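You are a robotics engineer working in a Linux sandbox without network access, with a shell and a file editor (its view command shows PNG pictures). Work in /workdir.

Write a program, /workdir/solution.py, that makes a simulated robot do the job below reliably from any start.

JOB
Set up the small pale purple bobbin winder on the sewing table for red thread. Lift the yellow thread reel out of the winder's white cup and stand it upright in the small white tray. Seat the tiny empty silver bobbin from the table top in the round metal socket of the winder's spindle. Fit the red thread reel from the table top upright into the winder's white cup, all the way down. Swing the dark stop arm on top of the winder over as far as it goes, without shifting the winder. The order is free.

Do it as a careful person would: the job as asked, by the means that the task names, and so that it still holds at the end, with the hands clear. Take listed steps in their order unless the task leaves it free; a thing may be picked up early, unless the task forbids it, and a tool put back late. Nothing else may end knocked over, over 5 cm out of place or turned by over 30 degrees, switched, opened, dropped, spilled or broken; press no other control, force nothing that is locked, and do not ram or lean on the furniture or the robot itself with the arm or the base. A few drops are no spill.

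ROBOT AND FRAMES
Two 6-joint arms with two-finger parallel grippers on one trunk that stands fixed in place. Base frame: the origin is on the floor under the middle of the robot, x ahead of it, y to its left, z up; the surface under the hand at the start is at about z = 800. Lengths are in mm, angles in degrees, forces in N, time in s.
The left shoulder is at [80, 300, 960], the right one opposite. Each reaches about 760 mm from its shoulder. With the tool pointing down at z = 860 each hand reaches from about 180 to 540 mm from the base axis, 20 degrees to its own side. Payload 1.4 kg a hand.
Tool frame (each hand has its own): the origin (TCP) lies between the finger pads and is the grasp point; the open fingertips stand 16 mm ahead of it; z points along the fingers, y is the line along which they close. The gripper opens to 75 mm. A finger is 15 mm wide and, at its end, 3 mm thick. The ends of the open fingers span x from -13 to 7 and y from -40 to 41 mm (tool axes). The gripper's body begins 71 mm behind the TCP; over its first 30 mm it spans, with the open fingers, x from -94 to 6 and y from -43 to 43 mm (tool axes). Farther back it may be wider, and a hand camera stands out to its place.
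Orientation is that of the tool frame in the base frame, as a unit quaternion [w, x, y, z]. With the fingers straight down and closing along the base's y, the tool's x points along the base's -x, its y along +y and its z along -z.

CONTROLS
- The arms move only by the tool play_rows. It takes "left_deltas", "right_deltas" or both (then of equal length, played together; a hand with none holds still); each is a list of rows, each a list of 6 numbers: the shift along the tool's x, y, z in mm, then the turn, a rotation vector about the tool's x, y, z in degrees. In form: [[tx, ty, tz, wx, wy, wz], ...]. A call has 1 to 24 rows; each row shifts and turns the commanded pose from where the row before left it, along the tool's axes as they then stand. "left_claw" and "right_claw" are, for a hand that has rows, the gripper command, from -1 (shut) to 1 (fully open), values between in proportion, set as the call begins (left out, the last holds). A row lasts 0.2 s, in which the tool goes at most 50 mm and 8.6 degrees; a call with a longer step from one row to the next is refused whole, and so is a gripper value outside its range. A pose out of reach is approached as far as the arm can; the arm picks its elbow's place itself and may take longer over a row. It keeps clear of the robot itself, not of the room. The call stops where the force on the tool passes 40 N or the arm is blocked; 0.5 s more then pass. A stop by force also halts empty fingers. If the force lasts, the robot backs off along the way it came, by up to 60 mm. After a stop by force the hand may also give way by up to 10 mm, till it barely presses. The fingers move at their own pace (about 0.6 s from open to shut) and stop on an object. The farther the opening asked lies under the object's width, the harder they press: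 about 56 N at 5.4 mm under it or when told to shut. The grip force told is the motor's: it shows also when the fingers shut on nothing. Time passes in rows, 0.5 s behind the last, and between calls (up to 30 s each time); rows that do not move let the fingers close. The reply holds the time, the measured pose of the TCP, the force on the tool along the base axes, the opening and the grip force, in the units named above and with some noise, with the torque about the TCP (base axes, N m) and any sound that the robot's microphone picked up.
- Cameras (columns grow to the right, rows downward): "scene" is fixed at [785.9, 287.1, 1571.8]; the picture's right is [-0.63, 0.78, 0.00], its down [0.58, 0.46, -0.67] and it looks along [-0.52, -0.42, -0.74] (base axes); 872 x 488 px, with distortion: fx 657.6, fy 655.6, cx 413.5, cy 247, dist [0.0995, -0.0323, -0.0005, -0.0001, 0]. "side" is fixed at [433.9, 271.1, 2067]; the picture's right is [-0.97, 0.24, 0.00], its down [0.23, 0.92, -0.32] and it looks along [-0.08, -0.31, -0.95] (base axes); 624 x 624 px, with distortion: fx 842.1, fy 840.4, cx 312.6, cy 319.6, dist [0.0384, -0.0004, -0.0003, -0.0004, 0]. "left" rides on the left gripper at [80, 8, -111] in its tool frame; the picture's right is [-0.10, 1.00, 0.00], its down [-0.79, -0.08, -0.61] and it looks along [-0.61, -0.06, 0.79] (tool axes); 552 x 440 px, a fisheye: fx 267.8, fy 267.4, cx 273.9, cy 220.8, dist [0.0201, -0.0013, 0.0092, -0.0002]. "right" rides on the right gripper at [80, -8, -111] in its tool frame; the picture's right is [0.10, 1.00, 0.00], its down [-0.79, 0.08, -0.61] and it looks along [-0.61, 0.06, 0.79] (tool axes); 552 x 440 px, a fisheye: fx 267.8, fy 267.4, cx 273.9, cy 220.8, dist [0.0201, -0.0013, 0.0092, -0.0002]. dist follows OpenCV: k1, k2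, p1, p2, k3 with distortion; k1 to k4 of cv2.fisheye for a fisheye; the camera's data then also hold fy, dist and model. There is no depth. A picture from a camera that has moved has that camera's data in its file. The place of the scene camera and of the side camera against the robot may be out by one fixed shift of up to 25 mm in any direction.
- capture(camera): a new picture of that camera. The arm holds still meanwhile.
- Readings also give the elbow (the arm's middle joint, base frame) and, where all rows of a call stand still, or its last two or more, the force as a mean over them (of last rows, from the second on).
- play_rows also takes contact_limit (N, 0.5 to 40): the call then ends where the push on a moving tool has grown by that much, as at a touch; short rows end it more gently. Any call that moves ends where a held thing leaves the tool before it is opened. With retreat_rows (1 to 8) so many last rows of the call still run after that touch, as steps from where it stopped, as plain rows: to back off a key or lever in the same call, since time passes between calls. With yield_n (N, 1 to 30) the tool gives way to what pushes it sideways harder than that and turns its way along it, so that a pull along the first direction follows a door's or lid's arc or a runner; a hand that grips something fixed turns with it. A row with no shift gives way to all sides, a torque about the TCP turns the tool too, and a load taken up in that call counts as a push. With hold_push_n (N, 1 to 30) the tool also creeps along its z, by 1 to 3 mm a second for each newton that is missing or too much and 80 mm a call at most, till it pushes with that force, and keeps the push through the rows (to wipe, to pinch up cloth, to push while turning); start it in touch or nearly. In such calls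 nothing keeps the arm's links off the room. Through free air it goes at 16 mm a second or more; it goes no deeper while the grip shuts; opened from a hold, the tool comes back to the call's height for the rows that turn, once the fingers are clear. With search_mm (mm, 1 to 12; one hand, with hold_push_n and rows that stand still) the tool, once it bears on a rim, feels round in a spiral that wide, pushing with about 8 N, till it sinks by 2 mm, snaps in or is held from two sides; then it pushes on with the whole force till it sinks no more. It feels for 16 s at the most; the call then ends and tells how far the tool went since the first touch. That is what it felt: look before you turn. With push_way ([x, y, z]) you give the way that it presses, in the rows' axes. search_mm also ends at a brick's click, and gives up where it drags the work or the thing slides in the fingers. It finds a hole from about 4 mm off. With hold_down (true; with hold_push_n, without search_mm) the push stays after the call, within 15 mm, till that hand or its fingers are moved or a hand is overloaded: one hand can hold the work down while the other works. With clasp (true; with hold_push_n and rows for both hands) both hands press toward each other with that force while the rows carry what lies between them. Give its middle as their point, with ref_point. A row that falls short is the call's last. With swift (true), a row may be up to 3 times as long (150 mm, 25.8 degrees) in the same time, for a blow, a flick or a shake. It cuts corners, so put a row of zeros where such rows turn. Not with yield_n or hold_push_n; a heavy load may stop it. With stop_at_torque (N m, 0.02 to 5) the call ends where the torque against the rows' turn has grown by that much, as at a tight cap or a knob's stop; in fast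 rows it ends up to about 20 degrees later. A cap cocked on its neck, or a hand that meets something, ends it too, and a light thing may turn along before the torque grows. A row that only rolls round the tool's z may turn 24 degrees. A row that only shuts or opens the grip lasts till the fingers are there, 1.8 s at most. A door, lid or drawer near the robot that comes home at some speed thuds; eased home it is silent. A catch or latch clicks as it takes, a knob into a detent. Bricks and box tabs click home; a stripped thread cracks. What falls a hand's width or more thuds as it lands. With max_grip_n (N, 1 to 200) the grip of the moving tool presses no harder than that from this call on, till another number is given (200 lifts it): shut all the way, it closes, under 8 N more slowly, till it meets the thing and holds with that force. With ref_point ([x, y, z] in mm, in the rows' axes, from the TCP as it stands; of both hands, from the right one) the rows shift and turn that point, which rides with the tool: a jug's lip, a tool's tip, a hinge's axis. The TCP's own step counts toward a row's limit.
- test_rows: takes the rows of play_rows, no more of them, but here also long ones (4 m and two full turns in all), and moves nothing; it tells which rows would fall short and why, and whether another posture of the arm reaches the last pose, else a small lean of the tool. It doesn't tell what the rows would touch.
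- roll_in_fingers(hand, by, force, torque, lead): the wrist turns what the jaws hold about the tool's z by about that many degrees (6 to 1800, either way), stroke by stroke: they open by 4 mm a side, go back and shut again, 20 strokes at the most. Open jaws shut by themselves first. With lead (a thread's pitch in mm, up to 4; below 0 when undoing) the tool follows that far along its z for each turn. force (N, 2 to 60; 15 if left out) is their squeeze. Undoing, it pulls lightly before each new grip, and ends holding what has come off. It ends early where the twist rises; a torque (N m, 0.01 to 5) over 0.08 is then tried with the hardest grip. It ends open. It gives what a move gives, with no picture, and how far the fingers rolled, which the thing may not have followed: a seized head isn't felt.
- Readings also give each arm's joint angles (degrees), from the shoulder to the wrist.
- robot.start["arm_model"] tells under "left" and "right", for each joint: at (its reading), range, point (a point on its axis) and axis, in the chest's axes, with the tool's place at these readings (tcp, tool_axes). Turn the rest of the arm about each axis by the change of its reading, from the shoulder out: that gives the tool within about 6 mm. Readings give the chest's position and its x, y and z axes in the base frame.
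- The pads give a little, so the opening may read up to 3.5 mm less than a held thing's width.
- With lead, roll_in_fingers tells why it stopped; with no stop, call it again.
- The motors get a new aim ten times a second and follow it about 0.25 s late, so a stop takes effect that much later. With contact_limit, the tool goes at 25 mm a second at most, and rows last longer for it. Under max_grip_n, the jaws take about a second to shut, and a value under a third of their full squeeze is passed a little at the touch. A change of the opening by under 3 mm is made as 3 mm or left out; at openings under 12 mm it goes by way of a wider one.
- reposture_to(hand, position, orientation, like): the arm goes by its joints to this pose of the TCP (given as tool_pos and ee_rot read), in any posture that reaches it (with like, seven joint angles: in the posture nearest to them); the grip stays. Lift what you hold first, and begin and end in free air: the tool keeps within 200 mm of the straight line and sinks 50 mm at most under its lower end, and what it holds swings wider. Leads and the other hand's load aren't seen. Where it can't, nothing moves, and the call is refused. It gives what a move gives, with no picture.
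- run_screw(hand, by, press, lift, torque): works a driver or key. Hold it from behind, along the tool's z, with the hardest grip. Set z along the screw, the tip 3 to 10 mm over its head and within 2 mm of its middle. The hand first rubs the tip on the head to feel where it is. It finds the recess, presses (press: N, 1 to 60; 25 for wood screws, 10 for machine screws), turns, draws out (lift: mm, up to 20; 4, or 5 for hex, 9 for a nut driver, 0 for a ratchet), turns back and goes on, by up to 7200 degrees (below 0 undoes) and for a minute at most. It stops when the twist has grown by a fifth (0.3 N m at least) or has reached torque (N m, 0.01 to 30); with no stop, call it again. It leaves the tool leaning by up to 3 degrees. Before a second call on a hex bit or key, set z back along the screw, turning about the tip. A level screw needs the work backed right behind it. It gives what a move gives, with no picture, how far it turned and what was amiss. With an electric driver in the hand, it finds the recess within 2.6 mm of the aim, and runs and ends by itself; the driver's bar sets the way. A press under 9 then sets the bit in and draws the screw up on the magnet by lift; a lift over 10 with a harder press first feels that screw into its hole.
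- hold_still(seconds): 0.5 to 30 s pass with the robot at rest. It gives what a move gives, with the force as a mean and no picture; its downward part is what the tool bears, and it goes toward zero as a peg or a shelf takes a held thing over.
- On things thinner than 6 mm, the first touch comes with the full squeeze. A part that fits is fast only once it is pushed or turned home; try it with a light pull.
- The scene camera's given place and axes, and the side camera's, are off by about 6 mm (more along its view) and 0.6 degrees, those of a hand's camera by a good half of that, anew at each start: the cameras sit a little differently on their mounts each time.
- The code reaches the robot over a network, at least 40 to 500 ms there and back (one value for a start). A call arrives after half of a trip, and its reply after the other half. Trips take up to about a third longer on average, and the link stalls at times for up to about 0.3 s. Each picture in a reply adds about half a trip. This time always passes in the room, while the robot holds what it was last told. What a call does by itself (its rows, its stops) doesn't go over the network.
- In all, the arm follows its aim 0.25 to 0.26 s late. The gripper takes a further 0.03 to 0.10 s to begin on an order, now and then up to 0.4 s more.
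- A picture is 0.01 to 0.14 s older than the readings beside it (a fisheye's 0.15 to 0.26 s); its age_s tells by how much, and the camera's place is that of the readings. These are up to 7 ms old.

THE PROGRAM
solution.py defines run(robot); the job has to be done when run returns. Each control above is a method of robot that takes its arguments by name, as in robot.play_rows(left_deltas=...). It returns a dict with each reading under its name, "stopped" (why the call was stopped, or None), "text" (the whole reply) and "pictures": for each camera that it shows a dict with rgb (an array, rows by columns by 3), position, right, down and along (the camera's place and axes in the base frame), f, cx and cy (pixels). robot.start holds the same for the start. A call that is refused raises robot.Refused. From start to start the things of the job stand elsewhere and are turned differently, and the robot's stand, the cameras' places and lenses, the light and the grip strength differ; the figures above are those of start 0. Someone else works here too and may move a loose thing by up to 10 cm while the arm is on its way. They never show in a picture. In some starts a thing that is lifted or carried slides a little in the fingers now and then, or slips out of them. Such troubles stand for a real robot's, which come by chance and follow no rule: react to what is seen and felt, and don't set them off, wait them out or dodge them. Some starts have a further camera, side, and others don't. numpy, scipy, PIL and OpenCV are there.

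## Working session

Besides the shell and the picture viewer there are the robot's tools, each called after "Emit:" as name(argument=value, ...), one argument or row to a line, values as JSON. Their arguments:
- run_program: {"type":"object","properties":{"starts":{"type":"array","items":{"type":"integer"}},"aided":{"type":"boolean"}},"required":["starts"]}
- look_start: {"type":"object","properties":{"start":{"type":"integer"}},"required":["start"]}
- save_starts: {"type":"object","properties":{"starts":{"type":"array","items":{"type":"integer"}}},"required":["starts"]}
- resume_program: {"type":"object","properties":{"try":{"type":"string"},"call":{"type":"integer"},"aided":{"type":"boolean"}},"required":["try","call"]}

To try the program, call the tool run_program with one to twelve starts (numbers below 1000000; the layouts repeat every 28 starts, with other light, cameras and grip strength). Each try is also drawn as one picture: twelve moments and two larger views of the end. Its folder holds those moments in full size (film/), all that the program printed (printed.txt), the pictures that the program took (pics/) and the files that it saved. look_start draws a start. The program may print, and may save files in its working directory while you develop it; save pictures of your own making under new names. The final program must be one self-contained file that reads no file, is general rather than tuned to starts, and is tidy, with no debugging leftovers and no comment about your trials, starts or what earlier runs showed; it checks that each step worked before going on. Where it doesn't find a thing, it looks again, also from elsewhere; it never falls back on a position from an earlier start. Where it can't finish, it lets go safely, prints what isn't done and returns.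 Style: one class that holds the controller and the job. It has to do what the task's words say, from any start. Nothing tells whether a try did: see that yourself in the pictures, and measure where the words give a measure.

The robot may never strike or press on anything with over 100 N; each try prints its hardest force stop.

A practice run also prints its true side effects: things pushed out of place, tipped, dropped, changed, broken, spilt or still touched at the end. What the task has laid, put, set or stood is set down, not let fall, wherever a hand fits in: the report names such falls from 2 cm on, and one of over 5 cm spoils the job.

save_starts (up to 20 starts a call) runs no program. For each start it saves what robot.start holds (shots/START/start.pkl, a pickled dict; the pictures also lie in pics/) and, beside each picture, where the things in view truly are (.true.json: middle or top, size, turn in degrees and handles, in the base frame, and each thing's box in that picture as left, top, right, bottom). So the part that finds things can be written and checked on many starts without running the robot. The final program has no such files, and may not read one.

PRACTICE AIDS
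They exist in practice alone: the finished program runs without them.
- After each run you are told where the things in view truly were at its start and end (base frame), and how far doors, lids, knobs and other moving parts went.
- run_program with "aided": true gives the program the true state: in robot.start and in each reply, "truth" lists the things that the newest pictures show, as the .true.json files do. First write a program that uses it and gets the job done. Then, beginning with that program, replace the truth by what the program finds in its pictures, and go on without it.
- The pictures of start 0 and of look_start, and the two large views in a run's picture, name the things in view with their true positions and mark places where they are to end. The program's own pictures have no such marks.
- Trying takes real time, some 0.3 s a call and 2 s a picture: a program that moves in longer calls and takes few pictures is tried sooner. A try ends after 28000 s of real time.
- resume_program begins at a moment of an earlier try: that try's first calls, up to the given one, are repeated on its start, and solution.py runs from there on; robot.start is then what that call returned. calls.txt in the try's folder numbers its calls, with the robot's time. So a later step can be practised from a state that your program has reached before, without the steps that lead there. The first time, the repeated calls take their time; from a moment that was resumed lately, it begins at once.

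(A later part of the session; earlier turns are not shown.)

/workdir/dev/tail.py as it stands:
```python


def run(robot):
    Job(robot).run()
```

```bash
cd /workdir/dev; ls; wc -l p1_helpers.py p2_job.py shim.py tail.py; cat mk.sh; cat p1_helpers.py
```

```text
A.pkl
A2.pkl
A2l.pkl
A3.pkl
G.json
G_gamma.json
G_lin.json
V.pkl
a1.py
a2.py
base.py
c2.txt
c3.txt
cov.py
f1.py
f2.py
f3.py
f_fetch.py
fake.py
insp.pkl
kin.py
lay.py
lib.py
m.png
mk.sh
mont.py
o1
o2
p1_helpers.py
p1_old.py
p1_v015.py
p1_v017.py
p1_v018.py
p2_job.py
p2_old.py
p2_v015.py
p2_v017.py
p2_v018.py
plot.py
shim.py
sm.sh
st.sh
t1.py
t10.py
t11.py
t12.py
t13.py
t2.py
t3.py
t4.py
t5.py
t6.py
t7.py
t8.py
t9.py
tail.py
u1.py
u10.py
u11.py
u2.py
u3.py
u4.py
u5.py
u6.py
u7.py
u8.py
u9.py
vis.py
w1.py
w2.py
w2l.py
w3.py
w3l.py
w4.py
w5.py
w6.py
w7.py
w8.py
w9.py
x1.py
x2.py
x3.py
x4.py
  581 p1_helpers.py
  676 p2_job.py
   83 shim.py
    4 tail.py
 1344 total
#!/bin/sh
cd /workdir/dev; cat p1_helpers.py p2_job.py ${1:-shim.py} $2 > ../solution.py; python -m pyflakes ../solution.py 2>/dev/null | grep -v "imported but unused"; python -c "import ast;ast.parse(open('/workdir/solution.py').read())"
"""Sets up the bobbin winder for red thread.

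The motors' readings are only roughly true, so every thing is measured with a hand camera, by
fitting its outline to the edges in the picture, and the hand is steered by what is seen.
Lengths are in mm, angles in degrees; a pose is a 4 x 4 matrix in the base frame.
"""
import itertools
from collections import namedtuple
from types import SimpleNamespace

import cv2
import numpy as np
from scipy.optimize import least_squares
from scipy.spatial.transform import Rotation

# The winder's frame lies on the table under its middle, with its display facing -x.
BODY_MIDDLE, BODY_HALF, BODY_ROUND = np.array([0, 0, 29.0]), np.array([55.3, 90, 25.5]), 13.0
BODY_TOP = BODY_MIDDLE[2] + BODY_HALF[2]
SOCKET, SOCKET_RIM, SOCKET_RADIUS = np.array([10, -20, 58.0]), 63.7, 11.8
CUP, CUP_RIM, CUP_RADIUS = np.array([10, 55, 55.0]), 69.0, 17.9
PIVOT, LEVER_TRAVEL = np.array([28, -63, 66.5]), 25.0
LEVER_MIDDLE, LEVER_HALF, LEVER_ROUND = np.array([-28, 0, 0.0]), np.array([29.8, 4.85, 10.5]), 3.0
# The frames of the loose things lie in the middle of their undersides, z up.
REEL_RADIUS, REEL_HEIGHT, THREAD_RADIUS, THREAD_SPAN = 13.2, 56.0, 14.3, (3.7, 52.2)
BOBBIN_RADIUS, BOBBIN_HEIGHT, FLANGE, HUB_RADIUS = 10.2, 11.5, 0.7, 4.2
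TRAY_HALF, TRAY_HEIGHT, TRAY_FLOOR = np.array([35.0, 65.0]), 14.0, 4.0

# The point between the fingers' lowest corners, in the tool frame.
TIP = np.array([4.0, 0, 16.0])
# Sections of a finger: distance behind its end, thickness, width.
FINGER = np.array([[0, 2.8, 13.5], [27.2, 7.75, 30.6], [60, 21.6, 51.3], [84, 31.7, 66.4]])
# The joints that move; how far their zeros may be out; how far friction lets them trail their aim.
JOINTS = [0, 1, 3, 4, 5, 6]
ZERO_SPREAD = np.array([0.7, 0.7, 0.7, 2, 2, 4])
FRICTION = np.array([0.08, 0.8, 0.35, 0.35, 0.2, 0.2])
ELBOW_LEAST = 28.0
TABLE = 800.0

# Pictures are balanced so that the table has this colour. A tint weighs the colour channels so
# that the inner side of an edge comes out higher than the outer; ANY takes every edge.
WOOD = np.array([130.0, 97.0, 60.0])
PALE, DEEP, DARK, ANY = (0, 0, 1), (0, 0, -1), (-0.33, -0.34, -0.33), (0, 0, 0)
AHEAD, LEFT, UP = np.eye(3)


# ---------------------------------------------------------------- poses

def unit(v):
    return v / (np.linalg.norm(v, axis=-1, keepdims=True) + 1e-12)


def turn(degrees):
    """The rotation matrix of a rotation vector."""
    return cv2.Rodrigues(np.radians(np.asarray(degrees, float)))[0]


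def turn_of(matrix):
    return np.degrees(Rotation.from_matrix(matrix).as_rotvec())


def pose(point=(0, 0, 0), axes=np.eye(3)):
    result = np.eye(4)
    result[:3, :3], result[:3, 3] = axes, point
    return result


def standing(point, yaw=0.0):
    return pose(point, turn(UP * yaw))


def apply(frame, points):
    return np.asarray(points, float) @ frame[:3, :3].T + frame[:3, 3]


def inverse(frame):
    return pose(-frame[:3, :3].T @ frame[:3, 3], frame[:3, :3].T)


def nudged(frame, step):
    """The pose shifted by step[:3] and turned about its origin by step[3:], in base axes."""
    return pose(frame[:3, 3] + step[:3], turn(step[3:]) @ frame[:3, :3])


def shifted(frame, shift):
    return pose(frame[:3, 3] + shift, frame[:3, :3])


def step_between(start, end):
    return np.r_[end[:3, 3] - start[:3, 3], turn_of(end[:3, :3] @ start[:3, :3].T)]


def lean_of(frame):
    return np.degrees(np.arccos(np.clip(frame[2, 2], -1, 1)))


def bearing(v):
    return np.degrees(np.arctan2(v[1], v[0]))


def level(heading):
    return np.array([np.cos(np.radians(heading)), np.sin(np.radians(heading)), 0])


def hand_pose(tip, heading, tilt):
    """The tool with its tip at a point, jaws level, fingers tilted from plumb toward a heading."""
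    axes = turn(UP * heading) @ turn([0, 180 - tilt, 0])
    return pose(np.asarray(tip) - axes @ TIP, axes)


# ---------------------------------------------------------------- cameras

def eye_of(picture):
    axes = np.c_[picture["right"], picture["down"], picture["along"]]
    return pose(picture["position"], Rotation.from_matrix(axes).as_matrix())


def view_of(picture, eye, gain):
    rgb = (picture["rgb"] * gain).astype(np.float32)
    return {"eye": eye, "lens": np.r_[picture["dist"][::-1], 1], "focal": np.array([picture["f"], picture["fy"]]),
            "centre": np.array([picture["cx"], picture["cy"]]), "rgb": rgb, "light": (rgb / 255) ** 1.8,
            "hidden": np.zeros(rgb.shape[:2], np.uint8)}


def project(view, points):
    """Pixels of points of the base frame in a fisheye view."""
    local = apply(inverse(view["eye"]), points)
    off_axis = np.hypot(local[..., 0], local[..., 1]) + 1e-9
    angle = np.minimum(np.arctan2(off_axis, local[..., 2]), 1.7)
    scale = angle * np.polyval(view["lens"], angle ** 2) / off_axis
    return local[..., :2] * scale[..., None] * view["focal"] + view["centre"]


def sample(image, pixels, outside=0, method=cv2.INTER_CUBIC):
    """The image's values at a two-dimensional array of pixels."""
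    return cv2.remap(image, pixels.astype(np.float32), None, method, borderValue=outside)


def covered(view, solids, margin=3):
    """The view with the pictures of convex solids, given as point clouds, marked as hidden."""
    mask = np.zeros_like(view["hidden"])
    for points in solids:
        pixels = np.clip(project(view, points), -2000, 2000)
        cv2.fillConvexPoly(mask, cv2.convexHull(np.round(pixels).astype(np.int32)), 1)
    mask = cv2.dilate(mask, cv2.getStructuringElement(cv2.MORPH_ELLIPSE, (2 * margin + 1,) * 2))
    return {**view, "hidden": view["hidden"] | mask}


def is_open(view, pixels):
    return sample(view["hidden"], pixels, 1, cv2.INTER_NEAREST) == 0


# ---------------------------------------------------------------- solids

def box_points(low, high, count=5):
    axes = [np.linspace(a, b, count) for a, b in zip(low, high)]
    return np.array(list(itertools.product(*axes)))


def ring(radius, height, angles):
    return np.c_[radius * np.cos(angles), radius * np.sin(angles), np.full(len(angles), height)]


def drum_points(radius, low, high):
    angles = np.radians(np.arange(0, 360, 20))
    return np.vstack([ring(radius, z, angles) for z in (low, (low + high) / 2, high)])


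def gripper_solids(width):
    """The gripper as convex point clouds in the tool frame."""
    solids = [box_points((-94, -46, -101), (6, 46, -68)), box_points((-90, -40, -200), (-5, 40, -101))]
    for side, (a, b) in itertools.product((-1, 1), zip(FINGER, FINGER[1:])):
        solids.append(np.array([
            [TIP[0] - far * broad, side * (width / 2 + outer * thick), TIP[2] - back]
            for back, thick, broad in np.linspace(a, b, 6) for far in (0, 0.5, 1) for outer in (0, 1)]))
    return solids


# ---------------------------------------------------------------- outlines
# An outline is a function of the eye's place in the thing's frame. It gives one row for each edge
# point in sight: the point, the edge's direction, the outward direction and the tint.

def edges(points, along, outward, tint):
    return np.hstack([np.broadcast_to(part, np.shape(points)) for part in (points, along, outward, tint)])


def line_edges(a, b, outward, tint, count):
    a, b = np.array(a, float), np.array(b, float)
    return edges(np.linspace(a, b, count + 2)[1:-1], unit(b - a), outward, tint)


def circle_edges(radius, height, angles, tint, middle=(0, 0), outward=None):
    radial = ring(1, 0, angles)
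    return edges(radial * radius + [*middle, height], np.cross(UP, radial),
                 radial if outward is None else outward, tint)


def rounded_box_edges(eye, middle, half, radius, tint, spacing):
    eye, core = eye - middle, half - radius
    points, normals = [], []
    for k, side_i, side_j, way in itertools.product(range(3), (-1, 1), (-1, 1), (-1, 1)):
        i, j = (k + 1) % 3, (k + 2) % 3
        to_eye = np.array([eye[i] - side_i * core[i], eye[j] - side_j * core[j]])
        angle = np.arctan2(to_eye[1], to_eye[0]) + way * np.arccos(min(1, radius / np.hypot(*to_eye)))
        if np.cos(angle) * side_i >= 0 and np.sin(angle) * side_j >= 0:
            count = max(2, int(2 * core[k] / spacing))
            row, normal = np.zeros((2, count, 3))
            row[:, k] = np.linspace(-core[k], core[k], count)
            row[:, [i, j]] = side_i * core[i], side_j * core[j]
            normal[:, [i, j]] = np.cos(angle), np.sin(angle)
            points.append(row)
            normals.append(normal)
    normals = np.vstack(normals)
    points = np.vstack(points) + radius * normals
    return edges(points + middle, unit(np.cross(normals, points - eye)), normals, tint)


def winder_outline(eye):
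    """The body, the mouths of socket and cup, the display and the frame of the switch."""
    facing = np.radians(bearing(eye - CUP))
    parts = [rounded_box_edges(eye, BODY_MIDDLE, BODY_HALF, BODY_ROUND, PALE, 4.0),
             circle_edges(SOCKET_RADIUS, SOCKET_RIM, np.radians(np.arange(0, 360, 20)), DARK, SOCKET[:2]),
             circle_edges(CUP_RADIUS, CUP_RIM, facing + np.linspace(-1.2, 1.2, 12), DEEP, CUP[:2])]
    if eye[0] < -BODY_HALF[0] - 20:
        x, (left, right), (low, high) = -55.6, (-12.5, 42.5), (19.0, 38.8)
        parts += [line_edges((x, left, low), (x, right, low), -UP, DARK, 14),
                  line_edges((x, left, high), (x, right, high), UP, DARK, 14),
                  line_edges((x, left, low), (x, left, high), (0, -1, 0), DARK, 8),
                  line_edges((x, right, low), (x, right, high), (0, 1, 0), DARK, 8),
                  line_edges((-55.1, -64.1, 42), (-55.1, -45, 42), UP, DARK, 6),
                  line_edges((-55.1, -64.1, 20), (-55.1, -64.1, 42), (0, -1, 0), DARK, 6)]
    return np.vstack(parts)


def lever_outline(eye):
    """The stop arm's ends and its side toward the socket, which the pushing fingers leave in sight."""
    rows = rounded_box_edges(eye, LEVER_MIDDLE, LEVER_HALF, LEVER_ROUND, DARK, 1.2)
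    return rows[rows[:, 7] > -0.5]


def lever_at(winder, angle):
    return winder @ standing(PIVOT, -angle)


def tray_outline(eye):
    parts = []
    for axis, side in itertools.product((0, 1), (-1, 1)):
        outward, along = np.eye(3)[axis] * side, np.eye(3)[1 - axis] * (TRAY_HALF[1 - axis] - 10)
        middle = outward * TRAY_HALF[axis] + UP * (1.5 if eye @ outward > TRAY_HALF[axis] else TRAY_HEIGHT - 0.5)
        parts.append(line_edges(middle - along, middle + along, outward, PALE, int(TRAY_HALF[1 - axis] / 3)))
    return np.vstack(parts)


def reel_outline(eye):
    """The thread's sides and ends, and the rims of the white caps."""
    facing = np.radians(bearing(eye))
    graze = np.arccos(min(1, THREAD_RADIUS / np.hypot(*eye[:2])))
    near, far = facing + np.linspace(-0.8, 0.8, 11) * graze, facing + np.pi + np.linspace(-1.6, 1.6, 17)
    parts = [line_edges(*(outward * THREAD_RADIUS + UP * z for z in THREAD_SPAN), outward, ANY, 12)
             for outward in ring(1, 0, facing + np.array([-graze, graze]))]
    for end, thread_end, outward in zip((0, REEL_HEIGHT), THREAD_SPAN, (-UP, UP)):
        parts.append(circle_edges(REEL_RADIUS, thread_end, near, DEEP, outward=outward))
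        if (eye[2] - end) * outward[2] > 8:
            parts.append(circle_edges(REEL_RADIUS, end, far, PALE))
        else:
            parts.append(circle_edges(REEL_RADIUS, end, near, PALE, outward=outward))
    return np.vstack(parts)


def bobbin_outline(eye):
    """The flanges' faces that look toward the eye, less what the near flange and the hub hide."""
    angles = np.radians(bearing(eye) + np.arange(0, 360, 10))
    near, far = (BOBBIN_HEIGHT, FLANGE) if eye[2] > BOBBIN_HEIGHT / 2 else (0, BOBBIN_HEIGHT - FLANGE)
    rim = circle_edges(BOBBIN_RADIUS, far, angles, ANY)
    sight = eye - rim[:, :3]
    passing = rim[:, :2] + sight[:, :2] * np.clip((near - far) / (sight[:, 2:] + 1e-9), 0, 1)
    way = unit(sight[:, :2])
    ahead = -(rim[:, :2] * way).sum(1, keepdims=True)
    behind_hub = (ahead[:, 0] > 0) & (np.linalg.norm(rim[:, :2] + way * ahead, axis=1) < HUB_RADIUS + 0.5)
    in_sight = (np.linalg.norm(passing, axis=1) > BOBBIN_RADIUS + 2) & ~behind_hub
    return np.vstack([circle_edges(BOBBIN_RADIUS, near, angles, ANY), rim[in_sight]])


def sunk(outline, depth):
    """The outline of a thing that stands so deep in a hole."""
    return lambda eye: (rows := outline(eye))[rows[:, 2] >= depth]


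def finger_outline(width):
    parts = []
    for side in (-1, 1):
        across = np.array([0, side, 0.0])
        inner = [TIP + across * width / 2 - UP * back for back in FINGER[:, 0]]
        outer = [point + across * thick for point, thick in zip(inner, FINGER[:, 1])]
        far = [point - [broad, 0, 0] for point, broad in zip(inner, FINGER[:, 2])]
        parts += [line_edges(inner[0] + across, outer[0] - across, UP, DARK, 4),
                  line_edges(outer[0], outer[1], across, DARK, 10),
                  line_edges(outer[1], (outer[1] + 3 * outer[2]) / 4, across, DARK, 10),
                  line_edges(far[0], (far[1] + 2 * far[2]) / 3, -across, DARK, 16)]
    return np.vstack(parts)


# ---------------------------------------------------------------- fitting outlines to pictures

# A pose, the share of the unhidden edge points that lie on an edge there, and their number.
Fit = namedtuple("Fit", "frame share count")
NO_FIT = Fit(None, 0.0, 0)


def best_of(fits):
    return max(fits, key=lambda fit: fit.share * fit.count, default=NO_FIT)


def lay_out(view, outline, frame):
    """The outline's unhidden rows at a pose, with their pixels and outward normals in the picture."""
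    rows = outline(apply(inverse(frame), view["eye"][:3, 3]))
    pixels, along, outward = project(view, apply(frame, rows[:, :3] + 0.02 * np.stack(
        [0 * rows[:, :3], rows[:, 3:6], rows[:, 6:9]])))
    normals = unit(along - pixels)[:, ::-1] * [1, -1]
    normals *= np.sign(((outward - pixels) * normals).sum(1, keepdims=True))
    keep = is_open(view, pixels[None])[0]
    return rows[keep], pixels[keep], normals[keep]


def contrast(inner, outer, tints):
    """The step across an edge, and its size against the light there."""
    change = inner - outer
    step = np.where(tints.any(-1), (change * tints).sum(-1), np.linalg.norm(change, axis=-1) / 1.7)
    return step, step / (0.04 + (inner + outer).mean(-1))


def trace(view, outline, frame, reach):
    """Seeks each edge point across its edge: the points, the pixels found, the normals, the hits."""
    rows, pixels, normals = lay_out(view, outline, frame)
    if not len(rows):
        return rows[:, :3], pixels, normals, np.zeros(0, bool)
    offsets = np.arange(-reach - 1.5, reach + 1.6, 0.5)
    profile = sample(view["light"], pixels[:, None] + offsets[:, None] * normals[:, None])
    step, strength = contrast(profile[:, :-4], profile[:, 4:], rows[:, None, 9:])
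    peaks = (step[:, 1:-1] >= step[:, :-2]) & (step[:, 1:-1] >= step[:, 2:]) & (strength[:, 1:-1] > 0.08)
    merit = peaks * np.minimum(strength[:, 1:-1], 0.5) * (1 - 0.5 * np.abs(offsets[3:-3]) / reach)
    best, index = merit.argmax(1) + 1, np.arange(len(rows))
    a, b, c = (step[index, best + k] for k in (-1, 0, 1))
    offset = offsets[best + 2] + 0.25 * np.clip((c - a) / np.maximum(2 * b - a - c, 1e-9), -1, 1)
    return rows[:, :3], pixels + normals * offset[:, None], normals, merit.max(1) > 0


def fit_outline(view, outline, start, spread, reaches=(5, 3, 2, 1.5), expected=None):
    """The fit that lays the outline on the picture's edges, within a spread of the expected pose."""
    frame, expected = start, start if expected is None else expected
    prior = 0.5 / np.asarray(spread, float)
    for reach in reaches:
        points, found, normals, hit = trace(view, outline, frame, reach)
        if hit.sum() < 8:
            return NO_FIT
        for _ in range(3):
            tried = [frame] + [nudged(frame, 0.01 * axis) for axis in np.eye(6)]
            miss = ((project(view, np.stack([apply(f, points) for f in tried])) - found) * normals).sum(-1)
            slope = (miss[1:] - miss[0]) / 0.01
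            weight = hit / (1 + (miss[0] / (0.25 * reach)) ** 2)
            frame = nudged(frame, -np.linalg.solve(
                (slope * weight) @ slope.T + np.diag(prior ** 2),
                (slope * weight) @ miss[0] + prior ** 2 * step_between(expected, frame)))
    on_edge = hit & (np.abs(miss[0]) < 0.8)
    return Fit(frame, on_edge.mean(), int(on_edge.sum()))


def scan_outline(view, outline, frame, shifts):
    """The pose, among shifted ones, at which the outline meets the most contrast."""
    rows, _, normals = lay_out({**view, "hidden": 0 * view["hidden"]}, outline, frame)
    if not len(rows):
        return frame
    pixels = project(view, apply(frame, rows[:, :3]) + shifts[:, None])
    inner, outer = (sample(view["light"], pixels + way * normals, method=cv2.INTER_LINEAR) for way in (-1, 1))
    merit = np.clip(contrast(inner, outer, rows[:, 9:])[1], 0, 0.3)
    return shifted(frame, shifts[np.where(is_open(view, pixels), merit, 0.06).mean(1).argmax()])


def crossing(sightings, height):
    """The point that best agrees with sightings (eye, point), each sure of its way but less of its range."""
    weight = np.diag([0, 0, 1 / 3.0 ** 2])
    total = weight @ (UP * height)
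    for eye, point in sightings:
        distance, along = np.linalg.norm(point - eye), np.outer(*[unit(point - eye)] * 2)
        trust = (np.eye(3) - along) / (0.002 * distance) ** 2 + along / (7e-5 * distance ** 2) ** 2
        weight, total = weight + trust, total + trust @ point
    return np.linalg.solve(weight, total)


def grid(*spans):
    """Shifts that fill a box; each span is (direction, how far either way, spacing)."""
    runs = [np.arange(-far, far + 1e-6, spacing)[:, None] * way for way, far, spacing in spans]
    return np.array([sum(parts) for parts in itertools.product(*runs)])


# ---------------------------------------------------------------- finding things

# For each thing: its outline, the half size of its box, and the height at which its colour is
# sought, with the least and the greatest area that the patch may have there.
KINDS = {
    "winder": (winder_outline, (56, 90, 27.5), 40, (4000, 60000)),
    "tray": (tray_outline, (35, 65, 7), 8, (3500, 16000)),
    "bobbin": (bobbin_outline, (10.3, 10.3, 5.8), 8, (90, 1300)),
    "red": (reel_outline, (14.3, 14.3, 28), 22, (100, 7000)),
    "yellow": (reel_outline, (14.3, 14.3, 28), 22, (100, 7000)),
}
# The stretch of table that is searched, in cells of 2 mm.
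CELLS = np.stack(np.meshgrid(np.arange(200, 760, 2.0), np.arange(-580, 380, 2.0), [0], indexing="ij"), -1)[:, :, 0]


def colour_mask(view, name):
    """The pixels that may belong to a thing. The bobbin is a mirror: it is anything but wood."""
    red, green, blue = cv2.split(np.log(cv2.GaussianBlur(view["rgb"], (0, 0), 0.8) + 3))
    purple = red + blue - 2 * green
    if name == "winder":
        return (blue > red - 0.35) & (purple > 0.03) & (green > np.log(50))
    if name == "tray":
        return (blue > red - 0.35) & (purple < 0.06) & (green > np.log(85))
    if name == "red":
        return (red > green + 0.35) & (purple > 0.2) & (red > np.log(30))
    if name == "yellow":
        return (green > blue + 0.85) & (red < green + 0.5) & (green > np.log(25))
    usual = np.log(cv2.medianBlur(np.clip(view["rgb"], 0, 255).astype(np.uint8), 61) + 3.0)
    return (blue - red > np.minimum(usual[..., 2] - usual[..., 0] + 0.2, -0.4)) | (green < usual[..., 1] - 0.8)


def patches(view, name, table):
    """The places on the table where a patch of the thing's colour and size shows."""
    _, _, height, (least, most) = KINDS[name]
    pixels = project(view, CELLS + UP * (table + height))
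    mask = sample(colour_mask(view, name).astype(np.uint8), pixels, 0, cv2.INTER_NEAREST) & is_open(view, pixels)
    _, _, boxes, middles = cv2.connectedComponentsWithStats(cv2.morphologyEx(mask, cv2.MORPH_CLOSE, np.ones((3, 3))))
    return [CELLS[int(row), int(column)] + UP * table for box, (column, row) in zip(boxes[1:], middles[1:])
            if least < 4 * box[4] < most and max(box[2:4]) ** 2 < 8 * box[4]]


def socket_shades(view, winder):
    """The brightness just inside the socket's near rim, and where a seated bobbin's top would lie.

    Both are given against that of the winder's top. A bobbin casts the first into deep shade.
    """
    near = np.radians(bearing(apply(inverse(winder), view["eye"][:3, 3]) - SOCKET)) + np.linspace(-0.9, 0.9, 12)
    rings = ring(9, SOCKET_RIM, near), ring(5, SOCKET[2] + BOBBIN_HEIGHT, np.arange(12) / 2), ring(26, BODY_TOP, near)
    pixels = project(view, apply(winder, np.stack(rings) + SOCKET * [1, 1, 0]))
    gap, face, top = np.median(sample(view["rgb"], pixels).mean(-1), axis=1)
    return gap / top, face / top


def shows_colour(view, name, frame):
    """Whether the thread of a reel at this pose has that reel's colour. Other things always pass."""
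    if name not in ("red", "yellow"):
        return True
    facing = level(bearing(apply(inverse(frame), view["eye"][:3, 3])))
    pixels = project(view, apply(frame, np.linspace(UP * 18, UP * 42, 10) + THREAD_RADIUS * facing))[None]
    return sample(colour_mask(view, name).astype(np.uint8), pixels, 0, cv2.INTER_NEAREST).mean() > 0.4


def spot_winder(view):
    """The winder's fit, sought in the whole picture without trusting the camera's place."""
    shifts = grid((AHEAD, 32, 4), (LEFT, 32, 4), (UP, 16, 8))
    for point, yaw in itertools.product(patches(view, "winder", TABLE), sorted(range(-180, 180, 10), key=abs)):
        start = scan_outline(view, winder_outline, standing(point, yaw), shifts)
        fit = fit_outline(view, winder_outline, start, (20, 20, 20, 5, 5, 10), (10, 8, 5, 3, 2, 1.5))
        if fit.share > 0.75 and fit.count > 120:
            return fit
    return NO_FIT


def table_map(views):
    """The y of the table's right edge, and for each cell how far off the nearest large fixture is
    and how far the bare top reaches round it."""
    wood, other = np.zeros((2, *CELLS.shape[:2]), np.uint8)
    for view in views:
        pixels = project(view, CELLS + UP * TABLE)
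        red, _, blue = cv2.split(sample(view["rgb"], pixels, 0, cv2.INTER_LINEAR))
        seen = is_open(view, pixels).astype(np.uint8)
        wood |= cv2.morphologyEx(seen & (blue < 0.62 * red), cv2.MORPH_OPEN, np.ones((5, 5)))
        other |= seen
    top = cv2.fillConvexPoly(np.zeros_like(wood), cv2.convexHull(cv2.findNonZero(wood)), 1)
    fixtures = cv2.morphologyEx(top & other & (1 - wood), cv2.MORPH_OPEN, np.ones((25, 25)))
    return (CELLS[0, np.argmax(wood.sum(0) > 40), 1],
            *(2 * cv2.distanceTransform(free, cv2.DIST_L2, 5) for free in (1 - fixtures, wood)))


def cell_values(cells, points):
    rows, columns = np.clip((points - CELLS[0, 0])[..., :2] / 2, 0, np.array(cells.shape) - 1).astype(int).T
    return cells[rows, columns]


def height_of(name):
    return 2 * KINDS[name][1][2]


def middle_of(name, frame):
    return apply(frame, UP * height_of(name) / 2)


def lying(name, point, yaw):
    """The pose of a round thing that lies on its side over a point. Its own x points down."""
    axes = turn(UP * yaw) @ turn(LEFT * 90)
    return pose(point + UP * KINDS[name][1][0] - axes[:, 2] * height_of(name) / 2, axes)


def is_fallen(frame):
    return lean_of(frame) > 45


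def solid_of(name, frame):
    """The thing at a pose as a convex point cloud."""
    half = np.array(KINDS[name][1], float)
    if half[0] == half[1]:
        return apply(frame, drum_points(half[0], 0, 2 * half[2]))
    return apply(frame, box_points(half * [-1, -1, 0], half * [1, 1, 2]))


def boxes_of(name):
    """The room that a thing takes, as boxes (middle, half size) in its own frame."""
    half = np.array(KINDS[name][1], float)
    if name == "winder":
        return [(UP * half[2], half), (CUP, (19, 19, CUP_RIM - CUP[2])), (PIVOT + LEVER_MIDDLE, LEVER_HALF)]
    if name == "tray":
        return [(np.zeros(3), (*TRAY_HALF, TRAY_FLOOR))] + [
            (UP * half[2] + way * (half - 1.5), np.where(way, 1.5, half)) for way in (AHEAD, -AHEAD, LEFT, -LEFT)]
    return [(UP * half[2], half)]


def gap_to(points, name, frame):
    local = apply(inverse(frame), points)
    return min(np.linalg.norm(np.maximum(np.abs(local - middle) - half, 0), axis=1).min()
               for middle, half in boxes_of(name))


# ---------------------------------------------------------------- kinematics

def arm_of(start, hand):
    model, chest = start["arm_model"][hand], np.array(start["chest position"])
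    limits = np.array(model["range"])[JOINTS].T + [[4], [-4]]
    limits[0, 2] = ELBOW_LEAST
    return {"points": np.array(model["point"])[JOINTS] + chest, "axes": unit(np.array(model["axis"])[JOINTS]),
            "rest": np.array(model["at"])[JOINTS], "limits": limits,
            "tool": pose(model["tcp"] + chest, Rotation.from_matrix(np.transpose(model["tool_axes"])).as_matrix())}


def forward(arm, angles):
    """The tool's pose at these joint angles, and its change for one degree of each joint."""
    frame, points, axes = np.eye(4), [], []
    for point, axis, angle in zip(arm["points"], arm["axes"], angles - arm["rest"]):
        points.append(apply(frame, point))
        axes.append(frame[:3, :3] @ axis)
        swing = turn(axis * angle)
        frame = frame @ pose(point - swing @ point, swing)
    tool = frame @ arm["tool"]
    return tool, np.vstack([np.radians(np.cross(axes, tool[:3, 3] - points)).T, np.transpose(axes)])


def joint_step(arm, angles, target, damping=0.003):
    """The change of the joints that brings the tool toward a pose, and how far off it is."""
    weight = np.repeat([1, 3], 3)
    tool, slope = forward(arm, angles)
    miss, slope = step_between(tool, target) * weight, slope * weight[:, None]
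    return np.linalg.solve(slope.T @ slope + damping * np.eye(6), slope.T @ miss), np.linalg.norm(miss)


def solve_joints(arm, target, angles):
    """The joint angles for a tool pose, or None where it is out of reach."""
    for _ in range(25):
        change, miss = joint_step(arm, angles, target)
        if miss < 0.01:
            return angles
        angles = np.clip(angles + change * min(1, 20 / np.abs(change).max()), *arm["limits"])
    return None


def calibrated(arm, mount, sightings, winder):
    """The arm with its joints' zeros set so that all sightings put the winder in one level place."""
    def misses(values):
        trial, frame = {**arm, "rest": arm["rest"] - values[:6]}, nudged(winder, values[6:].dot(np.eye(6)[[0, 1, 5]]))
        steps = [step_between(frame, forward(trial, angles)[0] @ mount @ seen) for angles, seen in sightings]
        return np.r_[values[:6] / ZERO_SPREAD, (steps / np.repeat([1, 0.3], 3)).ravel()]

    values = least_squares(misses, np.zeros(9), loss="soft_l1", f_scale=2).x
    return {**arm, "rest": arm["rest"] - values[:6]}, nudged(winder, values[6:].dot(np.eye(6)[[0, 1, 5]]))
```

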